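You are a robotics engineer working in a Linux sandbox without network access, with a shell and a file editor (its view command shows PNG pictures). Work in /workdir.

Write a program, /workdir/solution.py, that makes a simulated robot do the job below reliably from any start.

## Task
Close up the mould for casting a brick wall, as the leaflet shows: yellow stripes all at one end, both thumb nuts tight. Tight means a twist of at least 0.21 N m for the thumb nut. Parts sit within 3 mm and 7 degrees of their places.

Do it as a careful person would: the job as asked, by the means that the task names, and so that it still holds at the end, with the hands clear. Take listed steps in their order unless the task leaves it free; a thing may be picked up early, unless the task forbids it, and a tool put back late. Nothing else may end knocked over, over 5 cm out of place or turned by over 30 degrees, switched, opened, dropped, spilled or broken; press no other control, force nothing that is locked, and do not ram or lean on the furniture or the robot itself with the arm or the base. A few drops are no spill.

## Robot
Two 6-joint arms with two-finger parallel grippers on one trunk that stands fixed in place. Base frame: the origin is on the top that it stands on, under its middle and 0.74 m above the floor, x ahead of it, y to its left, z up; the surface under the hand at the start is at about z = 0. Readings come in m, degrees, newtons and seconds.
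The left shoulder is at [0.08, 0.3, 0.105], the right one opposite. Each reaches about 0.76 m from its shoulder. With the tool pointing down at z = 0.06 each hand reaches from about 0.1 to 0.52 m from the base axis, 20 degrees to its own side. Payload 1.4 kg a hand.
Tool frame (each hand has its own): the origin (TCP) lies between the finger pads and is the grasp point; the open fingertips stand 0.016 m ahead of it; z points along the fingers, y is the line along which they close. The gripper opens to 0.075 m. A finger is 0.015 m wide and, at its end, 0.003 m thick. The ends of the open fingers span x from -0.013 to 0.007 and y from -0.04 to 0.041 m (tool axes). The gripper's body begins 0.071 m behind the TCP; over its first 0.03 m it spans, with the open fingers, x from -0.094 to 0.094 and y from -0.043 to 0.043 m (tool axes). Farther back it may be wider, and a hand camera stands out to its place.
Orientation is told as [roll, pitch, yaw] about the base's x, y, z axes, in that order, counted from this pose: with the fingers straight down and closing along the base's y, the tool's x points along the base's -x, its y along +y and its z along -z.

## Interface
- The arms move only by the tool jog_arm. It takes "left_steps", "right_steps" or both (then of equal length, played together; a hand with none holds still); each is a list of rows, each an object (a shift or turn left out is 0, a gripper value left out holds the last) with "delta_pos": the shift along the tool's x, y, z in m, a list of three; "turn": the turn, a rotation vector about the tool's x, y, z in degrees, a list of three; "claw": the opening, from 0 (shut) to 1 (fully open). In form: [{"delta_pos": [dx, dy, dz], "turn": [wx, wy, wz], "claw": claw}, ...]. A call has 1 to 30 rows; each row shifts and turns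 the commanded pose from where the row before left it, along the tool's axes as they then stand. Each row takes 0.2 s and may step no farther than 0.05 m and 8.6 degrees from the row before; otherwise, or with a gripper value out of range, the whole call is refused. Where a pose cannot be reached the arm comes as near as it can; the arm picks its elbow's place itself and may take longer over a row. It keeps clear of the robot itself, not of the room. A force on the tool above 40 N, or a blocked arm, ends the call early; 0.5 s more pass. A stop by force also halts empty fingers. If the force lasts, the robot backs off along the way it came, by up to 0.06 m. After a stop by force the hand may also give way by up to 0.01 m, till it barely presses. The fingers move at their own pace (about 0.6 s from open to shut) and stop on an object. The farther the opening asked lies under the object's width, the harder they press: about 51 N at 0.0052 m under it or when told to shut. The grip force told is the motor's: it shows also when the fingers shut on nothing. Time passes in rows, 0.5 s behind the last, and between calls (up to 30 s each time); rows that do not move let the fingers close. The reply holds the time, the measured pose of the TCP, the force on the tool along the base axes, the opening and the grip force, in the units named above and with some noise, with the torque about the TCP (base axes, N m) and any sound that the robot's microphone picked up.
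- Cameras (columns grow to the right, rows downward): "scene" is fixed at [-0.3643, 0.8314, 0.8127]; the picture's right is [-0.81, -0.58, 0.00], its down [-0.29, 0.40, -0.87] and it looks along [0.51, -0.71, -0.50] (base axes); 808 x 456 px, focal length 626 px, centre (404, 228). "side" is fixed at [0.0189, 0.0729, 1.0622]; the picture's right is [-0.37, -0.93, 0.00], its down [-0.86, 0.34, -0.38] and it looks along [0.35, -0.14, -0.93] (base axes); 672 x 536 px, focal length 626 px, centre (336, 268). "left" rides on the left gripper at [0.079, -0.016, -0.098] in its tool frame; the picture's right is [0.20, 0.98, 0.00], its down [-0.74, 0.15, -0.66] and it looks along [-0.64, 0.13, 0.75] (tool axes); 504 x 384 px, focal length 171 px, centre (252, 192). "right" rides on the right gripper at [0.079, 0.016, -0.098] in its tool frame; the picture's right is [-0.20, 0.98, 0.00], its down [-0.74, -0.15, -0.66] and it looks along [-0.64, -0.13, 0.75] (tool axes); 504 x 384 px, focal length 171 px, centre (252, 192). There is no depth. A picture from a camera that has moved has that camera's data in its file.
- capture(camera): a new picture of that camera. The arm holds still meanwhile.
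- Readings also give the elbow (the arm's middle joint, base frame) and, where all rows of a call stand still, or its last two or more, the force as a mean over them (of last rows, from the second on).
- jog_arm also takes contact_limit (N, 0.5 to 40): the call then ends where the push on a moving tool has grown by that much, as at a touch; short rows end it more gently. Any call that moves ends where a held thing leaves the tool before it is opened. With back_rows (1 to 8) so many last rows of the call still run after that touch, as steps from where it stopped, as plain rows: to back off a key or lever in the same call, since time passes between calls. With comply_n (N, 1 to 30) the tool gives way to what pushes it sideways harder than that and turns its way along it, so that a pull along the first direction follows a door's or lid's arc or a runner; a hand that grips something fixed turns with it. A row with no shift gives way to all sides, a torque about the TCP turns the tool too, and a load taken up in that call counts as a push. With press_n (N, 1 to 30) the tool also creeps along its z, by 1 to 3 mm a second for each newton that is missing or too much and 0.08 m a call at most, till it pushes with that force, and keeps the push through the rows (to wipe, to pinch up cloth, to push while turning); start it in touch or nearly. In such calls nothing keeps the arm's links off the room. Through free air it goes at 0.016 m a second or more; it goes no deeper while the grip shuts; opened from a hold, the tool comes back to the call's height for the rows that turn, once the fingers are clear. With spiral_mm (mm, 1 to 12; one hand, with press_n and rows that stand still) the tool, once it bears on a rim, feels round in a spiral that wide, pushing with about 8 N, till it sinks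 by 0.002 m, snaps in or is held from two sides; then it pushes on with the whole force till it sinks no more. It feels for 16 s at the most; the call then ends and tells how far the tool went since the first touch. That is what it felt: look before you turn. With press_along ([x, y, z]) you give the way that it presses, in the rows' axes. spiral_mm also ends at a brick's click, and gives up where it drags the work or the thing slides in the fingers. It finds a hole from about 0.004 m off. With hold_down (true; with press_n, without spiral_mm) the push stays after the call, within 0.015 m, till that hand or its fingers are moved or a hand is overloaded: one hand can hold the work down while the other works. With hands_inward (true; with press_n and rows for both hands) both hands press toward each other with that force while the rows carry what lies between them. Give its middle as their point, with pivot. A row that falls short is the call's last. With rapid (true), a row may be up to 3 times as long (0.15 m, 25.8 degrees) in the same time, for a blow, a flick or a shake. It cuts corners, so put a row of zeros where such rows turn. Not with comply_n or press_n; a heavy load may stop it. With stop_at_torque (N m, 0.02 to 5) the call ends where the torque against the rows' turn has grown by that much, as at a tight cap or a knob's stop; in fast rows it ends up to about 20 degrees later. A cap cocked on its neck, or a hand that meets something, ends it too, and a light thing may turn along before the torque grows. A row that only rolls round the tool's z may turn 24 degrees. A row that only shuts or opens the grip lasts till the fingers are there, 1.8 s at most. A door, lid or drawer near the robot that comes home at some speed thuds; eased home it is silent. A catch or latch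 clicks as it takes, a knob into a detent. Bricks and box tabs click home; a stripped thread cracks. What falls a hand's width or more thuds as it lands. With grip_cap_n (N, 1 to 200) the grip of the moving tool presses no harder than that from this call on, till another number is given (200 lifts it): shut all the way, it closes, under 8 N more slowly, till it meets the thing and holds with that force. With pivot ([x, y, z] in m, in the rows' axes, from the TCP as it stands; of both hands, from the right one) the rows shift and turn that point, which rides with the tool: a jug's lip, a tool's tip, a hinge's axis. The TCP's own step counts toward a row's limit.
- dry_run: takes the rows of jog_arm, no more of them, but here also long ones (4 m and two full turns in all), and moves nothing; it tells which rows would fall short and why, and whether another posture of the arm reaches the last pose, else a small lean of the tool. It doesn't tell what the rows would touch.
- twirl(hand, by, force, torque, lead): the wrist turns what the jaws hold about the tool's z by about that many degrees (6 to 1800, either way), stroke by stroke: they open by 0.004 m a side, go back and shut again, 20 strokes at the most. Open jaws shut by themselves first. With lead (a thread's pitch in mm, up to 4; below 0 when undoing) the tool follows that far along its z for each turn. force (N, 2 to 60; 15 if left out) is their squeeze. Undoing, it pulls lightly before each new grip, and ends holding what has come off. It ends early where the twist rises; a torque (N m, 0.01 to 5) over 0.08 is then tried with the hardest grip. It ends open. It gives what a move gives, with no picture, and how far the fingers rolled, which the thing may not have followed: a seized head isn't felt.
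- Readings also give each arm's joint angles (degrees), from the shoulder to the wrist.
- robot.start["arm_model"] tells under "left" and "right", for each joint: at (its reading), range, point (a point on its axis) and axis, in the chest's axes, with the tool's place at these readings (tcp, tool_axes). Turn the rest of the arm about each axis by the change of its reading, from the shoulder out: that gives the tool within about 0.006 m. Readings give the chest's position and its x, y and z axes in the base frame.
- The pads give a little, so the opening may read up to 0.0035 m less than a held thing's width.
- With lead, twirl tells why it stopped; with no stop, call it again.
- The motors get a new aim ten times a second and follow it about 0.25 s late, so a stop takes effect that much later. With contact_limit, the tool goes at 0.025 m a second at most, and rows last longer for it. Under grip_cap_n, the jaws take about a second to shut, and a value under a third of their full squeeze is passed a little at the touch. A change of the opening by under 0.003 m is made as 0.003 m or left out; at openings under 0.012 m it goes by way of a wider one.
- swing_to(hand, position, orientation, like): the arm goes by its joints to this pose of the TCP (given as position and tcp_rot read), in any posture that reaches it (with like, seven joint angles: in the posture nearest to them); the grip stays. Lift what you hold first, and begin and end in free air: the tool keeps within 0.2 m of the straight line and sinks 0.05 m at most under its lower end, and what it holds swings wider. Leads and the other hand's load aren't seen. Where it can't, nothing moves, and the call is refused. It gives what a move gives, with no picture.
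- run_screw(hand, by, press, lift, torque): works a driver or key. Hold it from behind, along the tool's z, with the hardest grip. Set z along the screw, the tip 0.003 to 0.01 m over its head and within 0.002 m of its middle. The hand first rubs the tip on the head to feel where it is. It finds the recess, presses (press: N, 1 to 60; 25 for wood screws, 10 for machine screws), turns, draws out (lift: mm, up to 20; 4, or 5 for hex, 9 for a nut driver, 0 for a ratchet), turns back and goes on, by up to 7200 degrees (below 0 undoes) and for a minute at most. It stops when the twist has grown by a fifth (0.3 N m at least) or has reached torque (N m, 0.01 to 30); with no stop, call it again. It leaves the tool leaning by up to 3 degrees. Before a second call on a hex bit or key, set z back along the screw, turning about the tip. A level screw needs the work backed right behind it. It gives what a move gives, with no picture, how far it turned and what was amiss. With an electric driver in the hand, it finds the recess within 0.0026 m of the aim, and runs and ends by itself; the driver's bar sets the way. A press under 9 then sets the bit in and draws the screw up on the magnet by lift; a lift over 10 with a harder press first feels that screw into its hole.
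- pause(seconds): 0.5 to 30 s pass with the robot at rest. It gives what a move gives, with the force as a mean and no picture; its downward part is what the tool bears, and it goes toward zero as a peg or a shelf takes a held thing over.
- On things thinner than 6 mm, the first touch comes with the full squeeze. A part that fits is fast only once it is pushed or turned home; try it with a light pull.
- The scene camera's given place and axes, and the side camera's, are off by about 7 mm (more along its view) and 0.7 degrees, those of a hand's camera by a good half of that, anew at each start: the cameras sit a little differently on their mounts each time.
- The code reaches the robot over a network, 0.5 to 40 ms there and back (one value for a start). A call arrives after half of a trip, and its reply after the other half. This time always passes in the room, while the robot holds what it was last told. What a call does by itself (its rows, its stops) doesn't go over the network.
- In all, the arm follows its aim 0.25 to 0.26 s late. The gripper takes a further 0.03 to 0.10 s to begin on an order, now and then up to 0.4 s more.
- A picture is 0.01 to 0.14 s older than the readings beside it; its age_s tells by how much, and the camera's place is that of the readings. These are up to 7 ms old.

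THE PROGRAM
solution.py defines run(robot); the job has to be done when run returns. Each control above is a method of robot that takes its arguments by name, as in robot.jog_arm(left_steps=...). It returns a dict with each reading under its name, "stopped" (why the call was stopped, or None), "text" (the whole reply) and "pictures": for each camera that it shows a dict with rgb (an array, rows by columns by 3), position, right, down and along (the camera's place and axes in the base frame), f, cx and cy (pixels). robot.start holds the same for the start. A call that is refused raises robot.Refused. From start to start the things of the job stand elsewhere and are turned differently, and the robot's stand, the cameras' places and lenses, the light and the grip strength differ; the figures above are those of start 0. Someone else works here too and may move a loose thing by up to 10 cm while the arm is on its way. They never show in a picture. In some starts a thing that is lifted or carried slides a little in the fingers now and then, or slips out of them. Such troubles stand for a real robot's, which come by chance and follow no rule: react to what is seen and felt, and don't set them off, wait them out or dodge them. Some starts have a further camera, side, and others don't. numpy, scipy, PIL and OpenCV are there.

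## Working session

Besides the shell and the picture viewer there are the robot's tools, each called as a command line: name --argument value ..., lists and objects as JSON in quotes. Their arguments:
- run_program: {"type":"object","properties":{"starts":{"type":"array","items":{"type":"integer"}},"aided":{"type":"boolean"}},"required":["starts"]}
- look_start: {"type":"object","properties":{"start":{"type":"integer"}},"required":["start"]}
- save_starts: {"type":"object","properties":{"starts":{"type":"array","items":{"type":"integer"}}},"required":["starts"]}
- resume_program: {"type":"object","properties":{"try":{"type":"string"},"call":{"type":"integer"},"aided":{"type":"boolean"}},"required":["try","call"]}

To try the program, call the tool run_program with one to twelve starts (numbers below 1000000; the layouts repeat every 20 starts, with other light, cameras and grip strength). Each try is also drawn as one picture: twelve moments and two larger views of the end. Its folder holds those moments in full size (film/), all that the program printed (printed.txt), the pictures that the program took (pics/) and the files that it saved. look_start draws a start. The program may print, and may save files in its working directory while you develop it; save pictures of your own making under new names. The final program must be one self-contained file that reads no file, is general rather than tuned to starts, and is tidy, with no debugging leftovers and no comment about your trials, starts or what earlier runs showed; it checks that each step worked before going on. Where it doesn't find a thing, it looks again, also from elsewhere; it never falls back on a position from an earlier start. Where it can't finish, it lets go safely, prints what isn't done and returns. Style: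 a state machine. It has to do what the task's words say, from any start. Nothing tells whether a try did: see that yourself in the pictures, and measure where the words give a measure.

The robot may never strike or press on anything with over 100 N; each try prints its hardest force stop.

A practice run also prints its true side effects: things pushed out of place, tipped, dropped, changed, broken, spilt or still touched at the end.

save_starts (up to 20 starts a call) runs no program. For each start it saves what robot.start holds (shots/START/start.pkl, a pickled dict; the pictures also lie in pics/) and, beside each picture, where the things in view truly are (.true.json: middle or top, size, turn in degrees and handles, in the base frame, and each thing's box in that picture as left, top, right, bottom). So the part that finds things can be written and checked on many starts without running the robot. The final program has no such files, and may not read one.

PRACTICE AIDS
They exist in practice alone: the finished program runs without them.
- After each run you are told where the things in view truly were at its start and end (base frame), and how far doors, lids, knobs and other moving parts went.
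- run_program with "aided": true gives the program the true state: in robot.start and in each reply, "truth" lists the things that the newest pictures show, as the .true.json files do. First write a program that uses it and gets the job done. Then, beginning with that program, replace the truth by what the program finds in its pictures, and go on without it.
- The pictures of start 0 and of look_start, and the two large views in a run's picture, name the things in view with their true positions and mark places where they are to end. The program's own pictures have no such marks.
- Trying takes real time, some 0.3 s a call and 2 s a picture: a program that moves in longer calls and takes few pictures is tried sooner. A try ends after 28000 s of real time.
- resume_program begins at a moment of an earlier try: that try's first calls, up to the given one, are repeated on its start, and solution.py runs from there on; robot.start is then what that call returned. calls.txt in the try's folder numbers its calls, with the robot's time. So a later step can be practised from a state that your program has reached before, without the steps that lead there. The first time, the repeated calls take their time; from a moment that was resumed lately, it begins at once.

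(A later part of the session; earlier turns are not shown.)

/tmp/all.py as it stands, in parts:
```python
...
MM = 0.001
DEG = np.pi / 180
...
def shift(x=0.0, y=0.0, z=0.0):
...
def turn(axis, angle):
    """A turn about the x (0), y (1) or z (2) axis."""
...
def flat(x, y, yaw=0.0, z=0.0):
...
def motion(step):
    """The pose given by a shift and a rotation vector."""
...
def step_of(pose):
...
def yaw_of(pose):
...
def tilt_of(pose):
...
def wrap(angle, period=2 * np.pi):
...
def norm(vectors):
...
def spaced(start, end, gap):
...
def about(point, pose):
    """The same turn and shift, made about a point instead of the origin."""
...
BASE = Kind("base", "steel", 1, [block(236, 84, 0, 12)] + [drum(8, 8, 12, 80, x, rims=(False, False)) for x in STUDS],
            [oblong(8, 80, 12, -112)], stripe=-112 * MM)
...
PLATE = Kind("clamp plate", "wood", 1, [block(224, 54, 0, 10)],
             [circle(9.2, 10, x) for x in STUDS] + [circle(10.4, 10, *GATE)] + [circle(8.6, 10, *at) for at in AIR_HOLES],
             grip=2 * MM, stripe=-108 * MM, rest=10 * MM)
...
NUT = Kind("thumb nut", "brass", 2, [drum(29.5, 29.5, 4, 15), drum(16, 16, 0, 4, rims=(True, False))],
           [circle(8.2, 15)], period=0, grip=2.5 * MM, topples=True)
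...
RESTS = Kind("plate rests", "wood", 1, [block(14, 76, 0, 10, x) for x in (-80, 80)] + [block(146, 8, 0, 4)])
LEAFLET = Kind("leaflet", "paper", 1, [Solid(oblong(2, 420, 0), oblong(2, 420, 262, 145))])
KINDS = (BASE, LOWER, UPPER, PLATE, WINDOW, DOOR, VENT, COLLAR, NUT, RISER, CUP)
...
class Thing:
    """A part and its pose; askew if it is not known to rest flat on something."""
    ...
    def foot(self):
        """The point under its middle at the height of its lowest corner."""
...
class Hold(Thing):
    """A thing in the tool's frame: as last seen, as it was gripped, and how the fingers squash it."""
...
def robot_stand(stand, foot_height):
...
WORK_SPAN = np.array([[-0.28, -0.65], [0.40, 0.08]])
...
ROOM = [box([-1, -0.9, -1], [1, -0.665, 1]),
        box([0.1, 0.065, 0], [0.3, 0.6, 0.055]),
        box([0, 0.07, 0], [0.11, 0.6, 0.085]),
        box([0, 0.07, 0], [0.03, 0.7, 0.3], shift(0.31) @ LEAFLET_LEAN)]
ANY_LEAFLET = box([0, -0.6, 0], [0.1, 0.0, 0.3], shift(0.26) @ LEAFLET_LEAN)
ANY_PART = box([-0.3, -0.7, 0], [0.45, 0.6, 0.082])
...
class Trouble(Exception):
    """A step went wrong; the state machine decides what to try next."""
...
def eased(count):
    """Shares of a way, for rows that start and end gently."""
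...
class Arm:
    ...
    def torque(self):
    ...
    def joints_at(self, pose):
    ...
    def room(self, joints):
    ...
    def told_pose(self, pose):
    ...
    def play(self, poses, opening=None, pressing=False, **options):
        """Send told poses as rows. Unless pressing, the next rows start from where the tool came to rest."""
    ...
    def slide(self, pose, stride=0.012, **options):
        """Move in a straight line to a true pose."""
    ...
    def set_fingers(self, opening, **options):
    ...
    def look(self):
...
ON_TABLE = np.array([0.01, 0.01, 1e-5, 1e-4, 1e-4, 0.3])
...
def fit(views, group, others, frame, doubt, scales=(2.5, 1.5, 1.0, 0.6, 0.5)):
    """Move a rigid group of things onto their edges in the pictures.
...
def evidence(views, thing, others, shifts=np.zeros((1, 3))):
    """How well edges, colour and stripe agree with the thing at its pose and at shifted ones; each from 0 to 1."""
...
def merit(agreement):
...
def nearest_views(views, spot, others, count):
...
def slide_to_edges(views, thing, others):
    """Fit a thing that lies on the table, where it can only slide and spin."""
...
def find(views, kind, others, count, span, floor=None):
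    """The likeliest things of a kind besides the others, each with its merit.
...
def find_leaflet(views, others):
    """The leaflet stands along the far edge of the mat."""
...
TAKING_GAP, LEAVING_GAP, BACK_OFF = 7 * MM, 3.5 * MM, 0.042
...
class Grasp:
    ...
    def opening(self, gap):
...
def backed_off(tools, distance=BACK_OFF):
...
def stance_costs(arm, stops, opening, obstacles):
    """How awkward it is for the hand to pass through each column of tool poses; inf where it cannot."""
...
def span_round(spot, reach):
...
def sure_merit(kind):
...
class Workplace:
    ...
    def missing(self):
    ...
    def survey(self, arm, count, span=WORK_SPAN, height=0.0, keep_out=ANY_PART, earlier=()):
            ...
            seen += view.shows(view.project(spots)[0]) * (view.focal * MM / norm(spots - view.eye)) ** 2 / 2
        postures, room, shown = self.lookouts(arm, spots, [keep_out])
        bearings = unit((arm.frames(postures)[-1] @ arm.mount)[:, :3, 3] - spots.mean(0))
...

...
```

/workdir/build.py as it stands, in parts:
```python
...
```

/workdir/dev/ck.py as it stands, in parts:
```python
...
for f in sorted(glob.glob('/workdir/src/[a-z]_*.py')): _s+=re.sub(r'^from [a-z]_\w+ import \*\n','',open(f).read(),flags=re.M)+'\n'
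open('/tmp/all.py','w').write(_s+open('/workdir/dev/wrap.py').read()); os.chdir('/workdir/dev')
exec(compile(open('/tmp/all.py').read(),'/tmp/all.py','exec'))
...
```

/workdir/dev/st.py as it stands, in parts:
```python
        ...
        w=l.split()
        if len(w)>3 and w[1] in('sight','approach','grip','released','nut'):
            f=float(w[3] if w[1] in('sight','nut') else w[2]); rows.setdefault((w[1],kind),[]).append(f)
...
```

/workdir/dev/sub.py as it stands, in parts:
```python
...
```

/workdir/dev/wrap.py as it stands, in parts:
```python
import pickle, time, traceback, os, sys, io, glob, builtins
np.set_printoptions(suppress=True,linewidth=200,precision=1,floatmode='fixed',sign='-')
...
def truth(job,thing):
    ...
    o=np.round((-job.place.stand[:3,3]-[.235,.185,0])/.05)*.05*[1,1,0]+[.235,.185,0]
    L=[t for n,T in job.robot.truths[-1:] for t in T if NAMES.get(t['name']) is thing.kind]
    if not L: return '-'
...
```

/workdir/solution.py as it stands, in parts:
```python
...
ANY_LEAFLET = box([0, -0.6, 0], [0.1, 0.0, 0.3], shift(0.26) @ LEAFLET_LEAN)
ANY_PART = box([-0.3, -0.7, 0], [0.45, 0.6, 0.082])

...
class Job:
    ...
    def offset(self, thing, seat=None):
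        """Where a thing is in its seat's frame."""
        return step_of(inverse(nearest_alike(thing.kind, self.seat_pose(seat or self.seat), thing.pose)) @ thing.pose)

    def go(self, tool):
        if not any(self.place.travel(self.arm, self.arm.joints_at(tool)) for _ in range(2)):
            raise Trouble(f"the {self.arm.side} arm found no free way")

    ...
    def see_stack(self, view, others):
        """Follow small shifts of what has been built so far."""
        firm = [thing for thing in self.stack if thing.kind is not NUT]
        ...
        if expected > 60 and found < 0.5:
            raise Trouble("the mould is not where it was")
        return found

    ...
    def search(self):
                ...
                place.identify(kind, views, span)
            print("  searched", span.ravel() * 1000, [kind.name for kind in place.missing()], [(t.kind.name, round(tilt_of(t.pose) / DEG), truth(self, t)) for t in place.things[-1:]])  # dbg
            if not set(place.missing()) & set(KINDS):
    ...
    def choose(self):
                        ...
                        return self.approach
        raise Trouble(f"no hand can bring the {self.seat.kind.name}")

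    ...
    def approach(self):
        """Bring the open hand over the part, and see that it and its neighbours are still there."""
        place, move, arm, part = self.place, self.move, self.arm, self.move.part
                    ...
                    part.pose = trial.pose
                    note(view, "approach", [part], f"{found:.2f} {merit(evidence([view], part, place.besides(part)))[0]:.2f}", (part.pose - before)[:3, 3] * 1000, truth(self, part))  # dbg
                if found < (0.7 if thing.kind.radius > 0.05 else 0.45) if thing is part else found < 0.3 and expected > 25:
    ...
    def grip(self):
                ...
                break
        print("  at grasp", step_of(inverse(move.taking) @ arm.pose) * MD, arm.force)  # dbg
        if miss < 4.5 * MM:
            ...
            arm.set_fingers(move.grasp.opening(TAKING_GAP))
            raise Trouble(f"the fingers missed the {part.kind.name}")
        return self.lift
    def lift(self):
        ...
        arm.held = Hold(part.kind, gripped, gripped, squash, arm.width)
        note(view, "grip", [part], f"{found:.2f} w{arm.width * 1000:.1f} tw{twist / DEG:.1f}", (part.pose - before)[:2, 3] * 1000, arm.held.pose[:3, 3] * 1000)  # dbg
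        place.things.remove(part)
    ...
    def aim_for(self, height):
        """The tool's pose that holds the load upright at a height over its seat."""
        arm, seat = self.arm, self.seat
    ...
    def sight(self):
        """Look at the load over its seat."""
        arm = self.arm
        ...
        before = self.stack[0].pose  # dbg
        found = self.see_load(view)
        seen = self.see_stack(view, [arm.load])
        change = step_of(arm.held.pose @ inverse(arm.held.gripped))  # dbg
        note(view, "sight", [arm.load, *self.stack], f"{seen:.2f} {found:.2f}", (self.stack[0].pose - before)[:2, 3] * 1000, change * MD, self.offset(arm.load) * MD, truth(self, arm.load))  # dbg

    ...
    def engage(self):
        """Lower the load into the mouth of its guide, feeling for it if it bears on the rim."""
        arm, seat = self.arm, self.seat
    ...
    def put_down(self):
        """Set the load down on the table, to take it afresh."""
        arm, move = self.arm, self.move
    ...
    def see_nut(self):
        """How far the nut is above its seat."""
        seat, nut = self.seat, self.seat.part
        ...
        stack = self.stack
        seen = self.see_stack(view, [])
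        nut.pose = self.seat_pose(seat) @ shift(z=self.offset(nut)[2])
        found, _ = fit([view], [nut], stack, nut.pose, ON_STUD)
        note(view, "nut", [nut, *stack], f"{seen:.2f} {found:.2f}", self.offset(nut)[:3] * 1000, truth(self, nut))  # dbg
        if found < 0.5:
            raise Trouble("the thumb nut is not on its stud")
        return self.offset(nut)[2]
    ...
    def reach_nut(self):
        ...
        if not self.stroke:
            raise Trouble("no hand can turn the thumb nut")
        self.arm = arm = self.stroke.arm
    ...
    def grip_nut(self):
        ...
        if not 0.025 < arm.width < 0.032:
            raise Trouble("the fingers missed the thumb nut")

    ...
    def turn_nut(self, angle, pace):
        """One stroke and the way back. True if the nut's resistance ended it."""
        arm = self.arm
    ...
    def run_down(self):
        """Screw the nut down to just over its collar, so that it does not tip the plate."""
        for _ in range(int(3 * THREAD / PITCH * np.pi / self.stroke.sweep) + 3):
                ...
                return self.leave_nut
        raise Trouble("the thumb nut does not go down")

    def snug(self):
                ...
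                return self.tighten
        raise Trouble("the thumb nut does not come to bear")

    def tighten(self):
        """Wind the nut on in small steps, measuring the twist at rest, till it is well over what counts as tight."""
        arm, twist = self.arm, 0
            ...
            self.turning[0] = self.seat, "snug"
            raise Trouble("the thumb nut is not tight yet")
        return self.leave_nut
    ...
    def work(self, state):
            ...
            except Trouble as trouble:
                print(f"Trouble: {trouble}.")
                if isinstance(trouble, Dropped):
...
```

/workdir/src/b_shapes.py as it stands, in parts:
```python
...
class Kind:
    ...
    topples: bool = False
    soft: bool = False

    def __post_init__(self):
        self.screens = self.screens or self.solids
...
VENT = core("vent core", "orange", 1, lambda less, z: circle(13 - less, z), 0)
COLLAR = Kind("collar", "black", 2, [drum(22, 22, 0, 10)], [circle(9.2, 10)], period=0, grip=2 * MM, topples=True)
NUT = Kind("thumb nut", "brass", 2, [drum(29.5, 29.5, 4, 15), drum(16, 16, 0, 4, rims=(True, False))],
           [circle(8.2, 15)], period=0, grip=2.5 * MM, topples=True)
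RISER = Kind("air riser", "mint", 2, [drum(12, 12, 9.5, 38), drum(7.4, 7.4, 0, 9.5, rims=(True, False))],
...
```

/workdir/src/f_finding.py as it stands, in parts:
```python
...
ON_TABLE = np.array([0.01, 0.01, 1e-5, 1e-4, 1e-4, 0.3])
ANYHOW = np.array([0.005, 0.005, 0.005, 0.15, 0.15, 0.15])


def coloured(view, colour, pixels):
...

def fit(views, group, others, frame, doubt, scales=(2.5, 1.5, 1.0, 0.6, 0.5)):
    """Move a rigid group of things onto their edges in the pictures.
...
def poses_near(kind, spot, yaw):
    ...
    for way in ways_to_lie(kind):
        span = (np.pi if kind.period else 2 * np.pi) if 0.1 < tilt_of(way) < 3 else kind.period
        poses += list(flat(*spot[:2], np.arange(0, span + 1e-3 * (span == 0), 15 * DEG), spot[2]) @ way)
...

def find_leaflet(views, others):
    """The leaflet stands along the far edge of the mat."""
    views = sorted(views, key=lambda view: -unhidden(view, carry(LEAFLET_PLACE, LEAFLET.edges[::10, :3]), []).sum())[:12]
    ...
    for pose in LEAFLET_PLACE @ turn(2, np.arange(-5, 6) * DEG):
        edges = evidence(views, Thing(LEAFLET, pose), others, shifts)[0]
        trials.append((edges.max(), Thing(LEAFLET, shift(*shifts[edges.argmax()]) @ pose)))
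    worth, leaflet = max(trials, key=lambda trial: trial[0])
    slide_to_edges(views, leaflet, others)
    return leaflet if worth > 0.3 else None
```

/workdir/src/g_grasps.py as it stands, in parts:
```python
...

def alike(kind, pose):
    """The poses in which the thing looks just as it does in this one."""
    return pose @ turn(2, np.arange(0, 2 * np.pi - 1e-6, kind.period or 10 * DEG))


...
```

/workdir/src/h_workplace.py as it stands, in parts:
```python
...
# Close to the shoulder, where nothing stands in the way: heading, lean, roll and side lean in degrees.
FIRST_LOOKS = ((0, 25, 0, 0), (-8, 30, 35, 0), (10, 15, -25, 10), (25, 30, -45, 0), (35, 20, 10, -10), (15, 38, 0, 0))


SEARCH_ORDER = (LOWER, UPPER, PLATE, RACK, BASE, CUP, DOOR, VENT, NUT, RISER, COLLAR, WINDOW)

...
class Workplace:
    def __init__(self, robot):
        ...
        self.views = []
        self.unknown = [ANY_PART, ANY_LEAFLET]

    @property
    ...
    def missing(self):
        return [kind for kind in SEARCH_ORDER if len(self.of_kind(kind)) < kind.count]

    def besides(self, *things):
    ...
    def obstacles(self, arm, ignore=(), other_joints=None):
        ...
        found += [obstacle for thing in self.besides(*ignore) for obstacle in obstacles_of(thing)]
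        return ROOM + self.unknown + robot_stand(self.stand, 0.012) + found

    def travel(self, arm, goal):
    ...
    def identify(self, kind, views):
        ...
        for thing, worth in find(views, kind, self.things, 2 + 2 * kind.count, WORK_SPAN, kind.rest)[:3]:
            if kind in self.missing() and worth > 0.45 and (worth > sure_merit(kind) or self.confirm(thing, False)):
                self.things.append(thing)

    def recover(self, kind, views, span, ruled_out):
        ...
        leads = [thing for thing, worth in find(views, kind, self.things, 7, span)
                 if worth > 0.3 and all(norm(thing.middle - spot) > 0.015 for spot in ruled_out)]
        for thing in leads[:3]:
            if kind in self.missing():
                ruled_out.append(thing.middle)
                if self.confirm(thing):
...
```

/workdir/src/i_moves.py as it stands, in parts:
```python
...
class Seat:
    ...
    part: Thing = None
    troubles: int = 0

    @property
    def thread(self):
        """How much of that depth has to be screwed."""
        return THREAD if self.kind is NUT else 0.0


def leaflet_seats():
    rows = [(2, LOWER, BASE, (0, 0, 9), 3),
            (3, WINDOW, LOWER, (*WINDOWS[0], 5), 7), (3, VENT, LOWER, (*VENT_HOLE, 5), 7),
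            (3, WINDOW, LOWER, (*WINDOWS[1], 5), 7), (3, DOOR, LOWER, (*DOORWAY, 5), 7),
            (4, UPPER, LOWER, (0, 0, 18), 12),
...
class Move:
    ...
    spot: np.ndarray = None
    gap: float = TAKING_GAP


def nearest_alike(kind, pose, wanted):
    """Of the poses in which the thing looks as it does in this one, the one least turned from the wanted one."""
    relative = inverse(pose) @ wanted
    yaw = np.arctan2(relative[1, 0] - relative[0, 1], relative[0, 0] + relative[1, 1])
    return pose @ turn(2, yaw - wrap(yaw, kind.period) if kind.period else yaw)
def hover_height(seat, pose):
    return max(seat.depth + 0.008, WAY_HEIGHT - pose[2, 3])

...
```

```bash
cd /workdir && cat > src/j_job.py <<'EOF'
from i_moves import *


# ---------------------------------------------------------------------------
# The job as a state machine: each state does one thing and returns the next.
# ---------------------------------------------------------------------------

# How far a thing may have shifted and turned unseen.
JUST_GRIPPED = np.r_[2 * MM, 0.5 * MM, 0.01 * MM, 1e-4, 1e-4, 0.5 * DEG]
IN_HAND = np.r_[0.4 * MM, 0.3 * MM, 0.3 * MM, 0.2 * DEG, 0.3 * DEG, 0.2 * DEG]
SLID = np.r_[0.5 * MM, 0.3 * MM, 1.5 * MM, 0.2 * DEG, 0.5 * DEG, 0.2 * DEG]
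SWUNG = np.r_[2 * MM, 0.4 * MM, 2 * MM, 0.3 * DEG, 2.5 * DEG, 0.3 * DEG]
NUDGED = np.r_[MM, MM, 1e-5, 1e-4, 1e-4, 0.35 * DEG]
ON_STUD = np.r_[0.3 * MM, 0.3 * MM, 0.5 * MM, 1e-4, 1e-4, 1e-4]

SOFT_GRIP, FULL_GRIP = 18, 200
TIGHT, SNUG = 0.21, 0.3
MOST_TRIES = 22


def level_frame(tool):
    """An upright frame at the tool, with its y axis along the closing line of the fingers."""
    return flat(*tool[:2, 3], np.arctan2(-tool[0, 1], tool[1, 1]), tool[2, 3])


class Job:
    def __init__(self, robot):
        self.robot, self.place = robot, Workplace(robot)
        self.seats = leaflet_seats()
        self.seat, self.arm = self.seats[0], self.place.right
        self.move = self.stroke = self.turning = self.last_seen = None

    @property
    def stack(self):
        return self.place.of_kind(BASE) + [seat.part for seat in self.seats if seat.part]

    @property
    def loose(self):
        return [thing for thing in self.place.besides(*self.stack) if thing.kind in KINDS]

    @property
    def next_seats(self):
        """The empty seats of the leaflet's first unfinished step."""
        empty = [seat for seat in self.seats if not seat.part]
        return [seat for seat in empty if seat.step == empty[0].step]

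    def seat_pose(self, seat, height=0.0):
        return self.place.of_kind(seat.on)[0].pose @ seat.place @ shift(z=height)

    def offset(self, thing, seat=None):
        """Where a thing is in its seat's frame."""
        end = self.seat_pose(seat or self.seat)
        return step_of(inverse(end) @ nearest_alike(thing.kind, thing.pose, end))

    def fill(self, seat, part):
        """Count the part as placed if it sits in the seat."""
        offset = self.offset(part, seat)
        if norm(offset[:2]) < 2.5 * MM and -2.5 * MM < offset[2] < seat.thread + 2 * MM and norm(offset[3:]) < 5 * DEG:
            seat.part, part.askew = part, False
            part.pose = self.seat_pose(seat, offset[2] * (part.kind is NUT)) @ flat(*offset[:2], offset[5])

    def lose(self, thing):
        self.place.things, self.last_seen = self.place.besides(thing), thing.middle
        for seat in (seat for seat in self.seats if seat.part is thing):
            seat.part = None
        if thing.kind is NUT:
            self.turning = None

    def go(self, tool):
        joints = self.arm.joints_at(tool)
        if self.arm.room(joints) < 0 or not any(self.place.travel(self.arm, joints) for _ in range(2)):
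            raise Trouble(f"the {self.arm.side} arm found no free way")

    def back_away(self):
        """Draw the hand back out of what is round it, as far as the arm reaches; with a load, straight up if it can."""
        arm = self.arm
        goals = backed_off(arm.pose, np.array([[1], [0.7], [0.4]]) * BACK_OFF)
        if arm.held:
            raised = shift(z=np.array([[0.5], [1]]) * BACK_OFF) @ arm.pose
            if np.isfinite(stance_costs(arm, raised, arm.width, self.place.obstacles(arm))[0]):
                goals = raised[-1]
        goals = goals[arm.room(arm.joints_at(goals)) > 0]
        if len(goals):
            arm.slide(goals[0], 0.008)

    def see_stack(self, view, others):
        """Follow small shifts of what has been built so far."""
        firm = [thing for thing in self.stack if thing.kind is not NUT]
        nuts, before = [thing for thing in self.stack if thing.kind is NUT], firm[0].pose
        found, expected = fit([view], firm, others + nuts, before, NUDGED)
        for nut in nuts:
            nut.pose = firm[0].pose @ inverse(before) @ nut.pose
        if expected > 60 and found < 0.5:
            self.place.mould_lost = True
            raise Trouble("the mould is not where it was")
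        return found  # dbg

    def check_round(self, views):
        """Take a closer look at each part that could have moved and that the pictures do not show in its place."""
        place = self.place
        plugged = [seat.part for seat in self.seats if seat.part and seat.plugged]
        for thing in place.review(views, self.loose + plugged):
            self.lose(thing)
            if place.confirm(thing):
                place.things.append(thing)

    def note_seated(self):
        for seat in self.next_seats:
            for part in self.loose:
                if part.kind is seat.kind and not seat.part and self.place.of_kind(BASE):
                    self.fill(seat, part)

    # Deciding what to do.

    def choose(self):
        """Go on with the first thing on the leaflet that is not done."""
        place = self.place
        self.note_seated()
        if self.turning is None and all(seat.part for seat in self.seats if seat.kind is NUT):
            one, other = (seat for seat in self.seats if seat.kind is NUT)
            self.turning = [(one, self.run_down), (other, self.run_down),
                            (other, self.snug), (one, self.snug), (other, self.tighten)]
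        self.seat = self.turning[0][0] if self.turning else [*self.next_seats, self.seat][0]
        self.seat.tries += 1
        if self.seat.tries > MOST_TRIES:
            return self.park
        if not place.things:
            return self.calibrate
        wanted = {seat.kind for seat in self.next_seats}
        if BASE in place.missing() or place.missing() and self.last_seen is not None:
            return self.search
        if self.turning:
            return self.reach_nut
        if not wanted:
            return self.inspect
        return self.plan if wanted & {part.kind for part in self.loose} else self.search

    def plan(self):
        """Decide on the next part, and on how to bring it."""
        place = self.place
        for seat in self.next_seats:
            end = self.seat_pose(seat)
            for part in sorted(self.loose, key=lambda part: norm(part.middle - place.right.shoulder)):
                if part.kind is seat.kind:
                    self.move = Planner(place, part, 0.5 * max(seat.tries - 4, 0)).plan(end, hover_height(seat, end))
                    print("==", seat.kind.name, self.move.arm.side, round(self.move.cost, 1), "lean", round(180 - tilt_of(self.move.grasp.pose) / DEG), "" if self.move.spot is None else "relay")  # dbg
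                    if np.isfinite(self.move.cost):
                        self.seat, self.arm = seat, self.move.arm
                        return self.approach
        self.lose(next(part for part in self.loose if part.kind in [seat.kind for seat in self.next_seats]))
        raise Trouble(f"no hand can bring the {self.seat.kind.name}")

    # Finding out where things are.

    def calibrate(self):
        place = self.place
        if place.right.mat_colour is None:
            place.find_mat()
        for arm, count in ((place.right, 16), (place.left, 11)):
            if not arm.calibrated:
                self.arm = arm
                place.calibrate(arm, count)
            if not place.right.calibrated:
                raise Trouble("the grid on the mat could not be made out")
        self.arm = place.right
        return self.identify

    def identify(self):
        place = self.place
        views, place.views = [view for view in place.views if view.arm.calibrated], []
        place.things += find_leaflet(views)
        for kind in SEARCH_ORDER:
            place.identify(kind, views)
        place.things += [Thing(RESTS, shift(z=-PLATE.rest) @ plate.pose) for plate in place.of_kind(PLATE)]
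        print("missing", [kind.name for kind in place.missing()])  # dbg
        return self.search if place.missing() else self.choose

    def search(self):
        """Look for what is missing: in its seat, round where it was last seen, then all over the table."""
        place, spot, ruled_out = self.place, self.last_seen, []
        rounds = [(arm, 10, WORK_SPAN) for arm in place.arms_for(place.right.shoulder)]
        if spot is not None:
            arm = place.arms_for(spot)[0]
            rounds[:0] = [(arm, count, span_round(spot, reach)) for count, reach in ((5, 0.12), (7, 0.24))]
            for seat in (seat for seat in self.next_seats if seat.kind in place.missing() and place.of_kind(BASE)):
                guess = Thing(seat.kind, self.seat_pose(seat, seat.thread))
                if norm((guess.middle - spot)[:2]) < 0.02 and place.confirm(guess):
                    place.things.append(guess)
        for arm, count, span in rounds:
            if place.missing():
                views = place.survey(arm, count, span)
                self.check_round(views)
                for kind in sorted(place.missing(), key=lambda kind: kind is not self.seat.kind):
                    place.recover(kind, views, span, ruled_out)
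                print("  searched", span.ravel() * 1000, [kind.name for kind in place.missing()])  # dbg
        self.last_seen = None
        if {BASE, self.seat.kind} & set(place.missing()):
            raise Trouble(f"the {place.missing()[0].name} was not found")
        return self.choose

    def find_mould(self):
        """Find the mould again by its uppermost large part, and move all that sits on it along."""
        place, stack = self.place, self.stack
        top = [thing for thing in stack if thing.kind.large][-1]
        others, span = place.besides(*stack), span_round(top.middle, 0.2)
        views = place.survey(self.arm, 8, span)
        trials = []
        for pose in [top.pose] + [lead.pose for lead, _ in find(views, top.kind, others, 3, span, top.pose[2, 3])]:
            group = [Thing(thing.kind, pose @ inverse(top.pose) @ thing.pose) for thing in stack]
            trials.append((fit(nearest_views(views, pose[:3, 3], others, 5), group, others, pose, ON_TABLE)[0], group))
        found, group = max(trials, key=lambda trial: trial[0])
        print("  mould", [round(trial[0], 2) for trial in trials], truth(self, group[0]))  # dbg
        if found < 0.55:
            raise Trouble("the mould was not found")
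        for thing, moved in zip(stack, group):
            thing.pose = moved.pose
        place.mould_lost = False
        return self.lay_aside if self.arm.held else self.choose

    # Taking a part.

    def approach(self):
        """Bring the open hand over the part, and see that it and its neighbours are still there."""
        place, move, arm, part = self.place, self.move, self.arm, self.move.part
        place.rest(place.other(arm))
        arm.set_fingers(move.grasp.opening(move.gap))
        self.go(backed_off(move.taking))
        view, before, first_try = place.look(arm), part.pose, self.seat.tries < 3
        found, _ = slide_to_edges([view], part, place.besides(part))
        note(view, "approach", [part], f"{found:.2f} {merit(evidence([view], part, place.besides(part)))[0]:.2f}", (part.pose - before)[:3, 3] * 1000, truth(self, part))  # dbg
        near = [thing for thing in self.loose if norm(thing.middle - part.middle) < 0.12 + thing.kind.radius]
        gone = place.review([view], [thing for thing in near if thing is not part and first_try])
        if found < (0.7 if part.kind.large else 0.45) * (1 if first_try else 0.75):
            gone.append(part)
        for thing in gone:
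            self.lose(thing)
        if gone:
            raise Trouble(f"the {gone[-1].kind.name} is not where it was")
        move.taking = part.pose @ inverse(before) @ move.taking
        return self.grip

    def grip(self):
        move, arm, part = self.move, self.arm, self.move.part
        miss = np.inf
        for _ in range(3):
            touched = arm.slide(move.taking, 0.006, contact_limit=12)
            before, miss = miss, norm((arm.pose - move.taking)[:3, 3])
            if miss < 2.5 * MM or touched and before - miss < 3 * MM:
                break
        print("  at grasp", step_of(inverse(move.taking) @ arm.pose) * MD, arm.force)  # dbg
        if miss < 4.5 * MM:
            arm.set_fingers(0, grip_cap_n=SOFT_GRIP if part.kind.soft else FULL_GRIP)
        if miss >= 4.5 * MM or not -4.5 * MM < arm.width - move.grasp.width < 2 * MM:
            self.lose(part)
            arm.set_fingers(move.grasp.opening(move.gap))
            raise Trouble(f"the fingers missed the {part.kind.name}")
        return self.lift

    def lift(self):
        """See how the part sits between the pads, which have centred it and turned it square; then raise it."""
        place, grasp, arm, part = self.place, self.move.grasp, self.arm, self.move.part
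        view = place.look(arm)
        before = part.middle  # dbg
        planned = nearest_alike(part.kind, part.pose, arm.pose @ inverse(grasp.pose)) @ grasp.pose
        slip = motion(step_of(inverse(arm.pose) @ planned) * [1, 0, 1, 0, 1, 0])
        squash = np.diag([1, min((arm.width + 0.3 * MM) / grasp.width, 1) if part.kind.soft else 1, 1, 1])
        load = Thing(part.kind, arm.pose @ slip @ inverse(grasp.pose) @ squash)
        place.things.remove(part)
        found, _ = fit([view], [load], place.things, level_frame(arm.pose), SWUNG if part.askew else JUST_GRIPPED)
        gripped = inverse(arm.pose) @ load.pose @ inverse(squash)
        arm.held = Hold(part.kind, gripped, gripped, squash, arm.width)
        note(view, "grip", [load], f"{found:.2f} w{arm.width * 1000:.1f}", (load.middle - before) * 1000, arm.held.pose[:3, 3] * 1000)  # dbg
        self.back_away()
        return self.carry if self.move.spot is None else self.put_down

    # Bringing it to its seat.

    def aim_for(self, height):
        """The tool's pose that holds the load upright at a height over its seat."""
        held = self.arm.held
        return nearest_alike(held.kind, self.seat_pose(self.seat, height), self.move.leaving @ held.pose) @ inverse(held.pose)

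    def see_load(self, view):
        """See how the load sits in the hand; it may have slid down between the pads, and a long one may have swung."""
        arm, held, others = self.arm, self.arm.held, self.place.things
        start, frame, large = arm.pose @ held.gripped, level_frame(arm.pose), held.kind.large
        load = Thing(held.kind, start @ held.squash)
        found, expected = fit([view], [load], others, arm.pose, IN_HAND)
        needed = max(0.7, found + 0.18)
        for drop, pitch in itertools.product((3, 5.5, 8), (-8, -4, 0, 4, 8) if large else (0,)):
            if needed < 0.97:
                change = frame @ shift(z=-drop * MM) @ turn(1, pitch * DEG) @ inverse(frame)
                trial = Thing(held.kind, change @ start @ held.squash)
                share, shown = fit([view], [trial], others, frame, SWUNG if large else SLID, (4,) * large + FIT_SCALES)
                share *= np.sqrt(min(shown / (expected + 1e-6), 1))
                if share > needed:
                    print("  slid", round(found, 2), round(share, 2), (trial.middle - load.middle) * 1000)  # dbg
                    load, needed = trial, share
                    found = share  # dbg
                    held.gripped = inverse(arm.pose) @ load.pose @ inverse(held.squash)
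        held.pose = inverse(arm.pose) @ load.pose @ inverse(held.squash)
        return found  # dbg

    def sight(self):
        """Look at the load over its seat."""
        view = self.place.look(self.arm)
        arm, before = self.arm, self.stack[0].pose  # dbg
        found = \  # dbg
        self.see_load(view)
        seen = \  # dbg
        self.see_stack(view, [self.arm.load])
        change = step_of(arm.held.pose @ inverse(arm.held.gripped))  # dbg
        note(view, "sight", [arm.load, *self.stack], f"{seen:.2f} {found:.2f}", (self.stack[0].pose - before)[:2, 3] * 1000, change * MD, self.offset(arm.load) * MD, truth(self, arm.load))  # dbg

    def carry(self):
        self.go(self.aim_for(hover_height(self.seat, self.seat_pose(self.seat))))
        return self.align

    def align(self):
        arm, seat = self.arm, self.seat
        self.sight()
        for _ in range(2):
            arm.slide(self.aim_for(seat.depth + 3 * MM), 0.004)
            self.sight()
            offset = self.offset(arm.load)
            if norm(offset[:2]) + abs(offset[5]) * seat.kind.size[0] / 2 < 0.7 * MM:
                break
        return self.engage

    def engage(self):
        """Lower the load into the mouth of its guide, feeling for it if it bears on the rim."""
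        arm, mouth = self.arm, self.seat.depth - 1.5 * MM
        arm.slide(self.aim_for(self.seat.depth - 4 * MM), 0.002, pressing=True)
        print("  first", self.offset(arm.load) * MD, arm.force)  # dbg
        before = self.offset(arm.load)[2]
        if before > mouth:
            ending = arm.play([arm.aim] * 3, press_n=5, spiral_mm=4, press_along=(-arm.pose[2, :3]).tolist())
            print("  spiral", self.offset(arm.load) * MD, arm.force)  # dbg
            if self.offset(arm.load)[2] > max(mouth, before - 3 * MM, 9 * MM * ("sank" in (ending or ""))):
                self.sight()  # dbg
                raise Trouble(f"the {self.seat.kind.name} did not go in")
        return self.sink

    def sink(self):
        arm, seat = self.arm, self.seat
        for _ in range(9):
            before = self.offset(arm.load)[2]
            if before < seat.thread + 0.5 * MM:
                break
            arm.slide(self.aim_for(max(before - 6 * MM, seat.thread - 1.5 * MM)), 0.002, pressing=True)
            print("  down", self.offset(arm.load) * MD, arm.force)  # dbg
            if before - self.offset(arm.load)[2] < 1.5 * MM:
                break
        self.sight()  # dbg
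        if seat.kind.large and self.offset(arm.load)[2] > 6 * MM:
            raise Trouble(f"the {seat.kind.name} has jammed")
        return self.release

    def let_go(self, pose):
        arm, part = self.arm, self.move.part
        arm.slide(arm.pose)
        arm.held, part.pose, part.askew = None, pose, False
        self.place.things.append(part)
        arm.set_fingers(self.move.grasp.opening(LEAVING_GAP))
        self.back_away()

    def release(self):
        """Let go and see that the part sits in its place."""
        arm, part, seat = self.arm, self.move.part, self.seat
        went_home = self.offset(arm.load)[2] < seat.thread + 2 * MM
        self.let_go(nearest_alike(seat.kind, self.seat_pose(seat, seat.thread), arm.load.pose))
        self.lose(part)
        view = self.place.look(arm)
        self.see_stack(view, [part])
        part.pose = nearest_alike(seat.kind, self.seat_pose(seat, seat.thread), part.pose)
        found, _ = fit([view], [part], self.stack, part.pose, NUDGED)
        note(view, "released", [part, *self.stack], f"{found:.2f}", self.offset(part) * MD, truth(self, part))  # dbg
        if went_home and found > 0.4:
            self.fill(seat, part)
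        if not seat.part:
            raise Trouble(f"the {seat.kind.name} may not sit in its place")
        self.place.things.append(part)
        self.last_seen = None
        return self.choose

    def lay_aside(self):
        Planner(self.place, self.move.part).lay_aside(self.move)
        return self.put_down

    def put_down(self):
        """Set the load down on the table, to take it afresh."""
        arm, move = self.arm, self.move
        rest = nearest_alike(move.part.kind, move.spot, move.leaving @ arm.held.pose)
        self.go(backed_off(rest @ inverse(arm.held.pose)))
        self.see_load(self.place.look(arm))
        arm.slide(shift(z=8 * MM) @ rest @ inverse(arm.held.pose), 0.004)
        arm.slide(shift(z=-1.5 * MM) @ rest @ inverse(arm.held.pose), 0.003, contact_limit=10)
        self.let_go(shift(*(arm.load.pose - rest)[:2, 3]) @ rest)
        return self.choose

    def lower(self):
        """Lower the load onto whatever lies under it, and let go."""
        arm = self.arm
        arm.slide(shift(z=-arm.load.foot[2]) @ arm.pose, 0.005, contact_limit=10)
        self.let_go(arm.load.pose)
        self.lose(self.move.part)
        return self.choose

    # Turning the thumb nuts.

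    def see_nut(self):
        """How far the nut is above its seat."""
        seat, nut = self.seat, self.seat.part
        view = self.place.look(self.arm)
        seen = \  # dbg
        self.see_stack(view, [])
        trials = []
        for height in (self.offset(nut)[2], *spaced(0, THREAD, 2 * MM)):
            trial = Thing(NUT, self.seat_pose(seat, height))
            trials.append((fit([view], [trial], self.place.besides(nut), trial.pose, ON_STUD)[0], trial.pose))
            if trials[0][0] > 0.7:
                break
        found, nut.pose = max(trials, key=lambda trial: trial[0])
        note(view, "nut", [nut, *self.stack], f"{seen:.2f} {found:.2f}", self.offset(nut)[:3] * 1000, truth(self, nut))  # dbg
        if found < 0.45:
            self.lose(nut)
            raise Trouble("the thumb nut is not on its stud")
        return self.offset(nut)[2]

    def hand_at_nut(self, angle):
        return self.seat.part.pose @ turn(2, -angle) @ self.stroke.start

    def reach_nut(self):
        place, nut = self.place, self.seat.part
        nut.pose = self.seat_pose(self.seat, self.offset(nut)[2])
        self.stroke = longest_stroke(place, nut)
        if not self.stroke:
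            raise Trouble("no hand can turn the thumb nut")
        self.arm = arm = self.stroke.arm
        print("==", self.turning[0][1].__name__, arm.side, round(self.stroke.sweep / DEG), "lean", round(180 - tilt_of(self.stroke.start) / DEG))  # dbg
        place.rest(place.other(arm))
        arm.set_fingers(NUT_OPENING)
        self.go(backed_off(self.hand_at_nut(0)))
        self.see_nut()
        arm.slide(self.hand_at_nut(0), 0.008)
        return self.turning[0][1]

    def grip_nut(self):
        arm = self.arm
        arm.slide(self.hand_at_nut(0), 0.005)
        arm.set_fingers(0, grip_cap_n=FULL_GRIP)
        if not 0.025 < arm.width < 0.032:
            raise Trouble("the fingers missed the thumb nut")

    def end_stroke(self, angle):
        """Open the fingers after a stroke of up to this angle, and return how far it went."""
        arm, nut = self.arm, self.seat.part
        turned = wrap(yaw_of(self.hand_at_nut(angle / 2)) - yaw_of(arm.pose)) + angle / 2
        print("  turn", round(angle / DEG), round(turned / DEG), (arm.pose - self.hand_at_nut(turned))[:3, 3] * 1000, arm.force)  # dbg
        arm.slide(arm.pose)
        arm.set_fingers(NUT_OPENING)
        nut.pose = shift(z=-PITCH * turned / (2 * np.pi)) @ nut.pose
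        return turned

    def turn_nut(self, angle, pace):
        """One stroke and the way back. True if the nut's resistance ended it."""
        arm = self.arm
        self.grip_nut()
        angles = angle * eased(int(angle / pace) + 2)
        poses = shift(z=-PITCH * angles / (2 * np.pi)) @ self.hand_at_nut(angles)
        stopped = arm.play(arm.told_pose(poses), rapid=bool(pace > 8 * DEG), stop_at_torque=SNUG)
        turned = self.end_stroke(angle)
        arm.play(arm.told_pose(self.hand_at_nut(turned * (1 - eased(int(abs(turned) / (20 * DEG)) + 2)))), rapid=True)
        return bool(stopped)

    def run_down(self):
        """Screw the nut down to just over its collar, so that it does not tip the plate."""
        for _ in range(int(3 * THREAD / PITCH * np.pi / self.stroke.sweep) + 3):
            height = self.see_nut()
            angle = min((height - 0.3 * MM) / PITCH * 2 * np.pi, self.stroke.sweep)
            if angle < 60 * DEG or self.turn_nut(angle, 14 * DEG) and height < 2 * MM:
                return self.leave_nut
        raise Trouble("the thumb nut does not go down")

    def snug(self):
        for _ in range(int(4 * np.pi / self.stroke.sweep) + 2):
            height = self.see_nut()
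            if self.turn_nut(self.stroke.sweep, 5 * DEG) and height < 2.5 * MM:
                return self.tighten
        raise Trouble("the thumb nut does not come to bear")

    def tighten(self):
        """Wind the nut on in small steps, measuring the twist at rest, till it is well over what counts as tight."""
        arm, twist = self.arm, 0
        self.turning[0] = self.seat, self.snug
        self.see_nut()
        self.grip_nut()
        log = []  # dbg
        for angle in np.arange(2.5 * DEG, min(self.stroke.sweep, 75 * DEG), 2.5 * DEG):
            stopped = arm.play([arm.told_pose(self.hand_at_nut(angle))] * 2, pressing=True)
            twist = max(twist, arm.torque[2])
            log.append("%.2f" % arm.torque[2])  # dbg
            if stopped or twist > 2.3 * TIGHT or norm((arm.pose - self.hand_at_nut(angle))[:2, 3]) > 5 * MM:
                break
        print("  prove", *log)  # dbg
        self.end_stroke(angle)
        if twist < 1.7 * TIGHT:
            raise Trouble("the thumb nut is not tight yet")
        return self.leave_nut

    def leave_nut(self):
        self.back_away()
        self.turning.pop(0)
        return self.choose

    # Ending, and going on after a trouble.

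    def inspect(self):
        """Look the finished mould over; a part that has come out is fetched again."""
        self.check_round(self.place.close_views(self.place.of_kind(PLATE)[0], 3, 0.07))
        self.note_seated()
        return self.choose if self.next_seats else self.park

    def park(self):
        for arm in self.place.arms:
            self.place.rest(arm)
        return self.report

    def report(self):
        undone = [f"step {seat.step}, {seat.kind.name} not placed" for seat in self.seats if not seat.part]
        if self.turning != []:
            undone.append("thumb nuts not tight")
        print("Not done: " + "; ".join(undone) + "." if undone else "The mould is closed up and both thumb nuts are tight.")

    def recover(self):
        """Get the hand clear. A load is tried once more, then laid down to be taken afresh."""
        arm, move = self.arm, self.move
        if not arm.held and arm.claw == 0:
            arm.set_fingers(arm.width + 0.014)
        self.back_away()
        if self.place.mould_lost and self.seat.tries < MOST_TRIES:
            return self.find_mould
        if not arm.held:
            return self.choose
        move.failures += 1
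        if move.failures == 1 and move.spot is None:
            return self.carry
        return self.lay_aside if move.failures < 5 else self.lower

    def work(self, state):
        while state:
            checkpoint(self, state)  # dbg
            try:
                state = state()
            except (Trouble, self.robot.Refused) as trouble:
                print(f"Trouble: {trouble}.")
                if isinstance(trouble, Dropped):
                    self.lose(self.arm.load)
                    self.arm.held = None
                self.seat.tries += 1
                state = self.recover if self.seat.tries < MOST_TRIES + 8 else self.report


def run(robot):
    job = Job(robot)
    job.work(job.calibrate)
EOF
cat > /tmp/e.py <<'EOF'
exec(open('/workdir/dev/sub.py').read())
import re
f='/workdir/src/j_job.py'; s=open(f).read()
s=s.replace('''        found = \\  # dbg
        self.see_load(view)
        seen = \\  # dbg
        self.see_stack(view, [self.arm.load])
''','''        self.see_load(view)
        self.see_stack(view, [self.arm.load])
        seen, found = self.seen, self.found  # dbg
''').replace('''        seen = \\  # dbg
        self.see_stack(view, [])
''','''        self.see_stack(view, [])
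        seen = self.seen  # dbg
''')
s=s.replace('''            raise Trouble("the mould is not where it was")
        return found  # dbg''','''            note(view, "lost", firm, f"{found:.2f}", expected, truth(self, firm[0]))  # dbg
            raise Trouble("the mould is not where it was")
        self.seen = found  # dbg''').replace('        return found  # dbg','        self.found = found  # dbg')
open(f,'w').write(s)
# seats, moves
sub('i','    troubles: int = 0\n','    tries: int = 0\n')
sub('i','''        return THREAD if self.kind is NUT else 0.0
''','''        return THREAD if self.kind is NUT else 0.0

    @property
    def plugged(self):
        """Whether its part is merely stuck into a hole, from where a knock can take it."""
        return self.on is not BASE and not self.kind.large
''')
sub('i','    gap: float = TAKING_GAP\n','    gap: float = TAKING_GAP\n    failures: int = 0\n')
sub('i','max(seat.depth + 0.008, WAY','max(seat.depth + (0.016 if seat.kind.large else 0.011), WAY')
sub('i','''    relative = inverse(pose) @ wanted
''','''    if kind.two_ended and pose[:3, 2] @ wanted[:3, 2] < 0:
        pose = end_over_end(kind, pose)
    relative = inverse(pose) @ wanted
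''')
sub('g','''def alike(kind, pose):
    """The poses in which the thing looks just as it does in this one."""
    return pose @ turn(2, np.arange(0, 2 * np.pi - 1e-6, kind.period or 10 * DEG))
''','''def end_over_end(kind, pose):
    return pose @ about(kind.middle, turn(0, np.pi))


def alike(kind, pose):
    """The poses in which the thing looks just as it does in this one."""
    poses = pose @ turn(2, np.arange(0, 2 * np.pi - 1e-6, kind.period or 10 * DEG))
    if kind.two_ended and pose[2, 2] < 0.7:
        poses = np.concatenate([poses, end_over_end(kind, poses)])
    return poses
''')
sub('b','    soft: bool = False\n','    soft: bool = False\n    two_ended: bool = False\n')
sub('b','period=0, grip=2 * MM, topples=True)\nNUT','period=0, grip=2 * MM,\n              topples=True, two_ended=True)\nNUT')
sub('f','def fit(views, group, others, frame, doubt, scales=(2.5, 1.5, 1.0, 0.6, 0.5)):','def fit(views, group, others, frame, doubt, scales=FIT_SCALES):')
sub('f','ANYHOW = np.array([0.005, 0.005, 0.005, 0.15, 0.15, 0.15])\n','ANYHOW = np.array([0.005, 0.005, 0.005, 0.15, 0.15, 0.15])\nFIT_SCALES = (2.5, 1.5, 1.0, 0.6, 0.5)\n')
sub('f','span = (np.pi if kind.period else 2 * np.pi) if 0.1','span = (np.pi if kind.two_ended else 2 * np.pi) if 0.1')
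sub('f','''def find_leaflet(views, others):
    """The leaflet stands along the far edge of the mat."""''','''def find_leaflet(views):
    """The leaflet, which stands along the far edge of the mat, in a list that is empty if it is not made out."""''')
sub('f','Thing(LEAFLET, pose), others, shifts)','Thing(LEAFLET, pose), [], shifts)')
sub('f','''    slide_to_edges(views, leaflet, others)
    return leaflet if worth > 0.3 else None''','''    slide_to_edges(views, leaflet, [])
    return [leaflet] if worth > 0.3 else []''')
sub('h','        self.unknown = [ANY_PART, ANY_LEAFLET]\n','        self.mould_lost = False\n')
sub('h','''        return [kind for kind in SEARCH_ORDER if len(self.of_kind(kind)) < kind.count]
''','''        return [kind for kind in SEARCH_ORDER if kind in KINDS and len(self.of_kind(kind)) < kind.count]
''')
sub('h','''        return ROOM + self.unknown + robot_stand(self.stand, 0.012) + found
''','''        if not self.of_kind(LEAFLET):
            found.append(ANY_LEAFLET)
        if self.mould_lost or not self.of_kind(BASE):
            found.append(ANY_PART)
        return ROOM + robot_stand(self.stand, 0.012) + found
''')
sub('h','if kind in self.missing() and worth > 0.45 and (worth > sure_merit(kind) or self.confirm(thing, False)):\n                self.things.append(thing)',
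 'if len(self.of_kind(kind)) < kind.count and worth > 0.45:\n                if worth > sure_merit(kind) or self.confirm(thing, False):\n                    self.things.append(thing)')
sub('h','''                 if worth > 0.3 and all(norm(thing.middle - spot) > 0.015 for spot in ruled_out)]''','''                 if worth > 0.3 and all(norm(thing.middle - lead.middle) > 0.015 for lead in ruled_out if lead.kind is kind)]''')
sub('h','ruled_out.append(thing.middle)','ruled_out.append(Thing(kind, thing.pose))')
sub('h','''(15, 38, 0, 0))


SEARCH''','''(15, 38, 0, 0))
SEARCH''')
EOF
python3 /tmp/e.py; grep -h -B1 'sight' runs/02[45]*/log.txt | grep -E '^  (down|first|spiral)' | awk '{gsub(/\[/,"[ "); print $5}' | sort -n | uniq -c | awk '{printf "%s:%s ",$2,$1}'
```

```text
-1.1:1 -0.8:3 -0.7:5 -0.6:3 -0.5:3 -0.4:7 -0.3:4 -0.2:10 -0.1:5 -0.0:1 0.0:3 0.1:2 0.2:5 0.3:2 0.4:2 0.8:2 0.9:1 1.1:1 1.2:1 1.8:1 1.9:1 2.3:1 2.5:1 2.6:1 4.4:1 5.0:1 6.6:1 7.0:3 7.1:1 7.3:2 7.4:3 7.6:1 7.7:1 11.9:1 
```

```bash
cd /workdir && cat > /tmp/e.py <<'EOF'
exec(open('/workdir/dev/sub.py').read())
sub('b','ANY_PART = box([-0.3, -0.7, 0], [0.45, 0.6, 0.082])','ANY_PART, ANY_LOOSE_PART = (box([-0.3, -0.7, 0], [0.45, 0.6, height]) for height in (0.082, 0.03))')
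sub('h','self.lookouts(arm, spots, [keep_out])','self.lookouts(arm, spots, [keep_out, ANY_LOOSE_PART])')
sub('/workdir/dev/wrap.py','NAMES={','''def keep(views,tag,before,others,thing):
    os.makedirs('kp',exist_ok=True); save((views,tag,before,others,thing),f'kp/{os.path.basename(views[0].path)[:-4]}.pkl')
DROP=None; NUM=int(re.search(r'start(\\d+)',os.getcwd())[1]) if re.search(r'start(\\d+)',os.getcwd()) else 0; RNG=np.random.default_rng(NUM)
_carry=Job.carry
def carry_(self):
    if DROP and self.seat.tries<2 and DROP(self):
        arm=self.arm; way=free_way(arm,arm.joints_at(self.aim_for(hover_height(self.seat,self.seat_pose(self.seat)))),self.place.obstacles(arm),self.place.random)
        if way is not None:
            u=RNG.random()**2*(len(way)-1); i=int(u); arm.follow([*way[:i+1],way[i]+(u-i)*(way[i+1]-way[i])])
            held,arm.held=arm.held,None; print('INJECT',held.kind.name,round(u/(len(way)-1),2),arm.pose[:3,3]*1000)
            arm.play([arm.aim]*3,arm.width+.012); arm.set_fingers(0); arm.held=held; raise Dropped('injected')
    return _carry(self)
carry_.__name__='carry'; Job.carry=carry_
NAMES={''')
sub('/workdir/dev/wrap.py','import pickle, time,','import re, pickle, time,')
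sub('/workdir/dev/wrap.py',"job.robot.truths[-1:] for","job.robot.truths[-1:] for")
EOF
python3 /tmp/e.py; python3 build.py && python3 -m pyflakes solution.py 2>&1 | head; python3 -c "
import ast,re
s=open('solution.py').read(); t=ast.parse(s)
names=[n.name for n in ast.walk(t) if isinstance(n,(ast.FunctionDef,ast.ClassDef))]+[x.id for n in t.body if isinstance(n,ast.Assign) for tg in n.targets for x in ast.walk(tg) if isinstance(x,ast.Name)]
print([n for n in names if len(re.findall(r'\b'+n+r'\b',s))<2]); print(len(s.split('\n')), max(map(len,s.split('\n'))))
"
cat > dev/t1.py <<'EOF'
exec(open('/workdir/dev/ck.py').read())
job=job_at('025_start126',419); pl=job.place; pl.mould_lost=False
for s in job.seats: s.tries=0
job.turning=None
for t in job.loose: print(t.kind.name,t.middle*1000,round(tilt_of(t.pose)/DEG), (t.middle-pl.right.shoulder)*1000)
t0=time.time()
for t in job.loose:
  if t.kind is COLLAR:
    seat=job.next_seats[0]; end=job.seat_pose(seat); m=Planner(pl,t).plan(end,hover_height(seat,end)); print(m.cost,m.arm.side,m.gap,m.spot is None,180-tilt_of(m.grasp.pose)/DEG,time.time()-t0)
EOF
export OMP_NUM_THREADS=1 OPENBLAS_NUM_THREADS=1; python3 dev/t1.py
```

```text
python3.13: No module named pyflakes
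['run', '__post_init__']
2373 131
pouring cup [ 124.04 -524.79   18.00] 0 [ 277.85 -139.52  -80.00]
thumb nut [  68.16 -549.76    7.50] 0 [ 221.97 -164.49  -90.50]
thumb nut [  57.66 -477.70    7.50] 0 [211.47 -92.43 -90.50]
air riser [ -16.23 -265.09   19.00] 0 [137.58 120.17 -79.00]
air riser [ 111.15 -568.97   19.00] 0 [ 264.95 -183.70  -79.00]
collar [-103.01 -465.37    5.00] 0 [ 50.79 -80.10 -93.00]
2.191828777442504 right 0.0035 True 22.5 0.9103646278381348
```

```bash
cd /workdir && python3 build.py wrap 'DROP=lambda j: NUM%2==0 and RNG.random()<.25' && cp -r src dev/src_027
```

```text
(no output)
```

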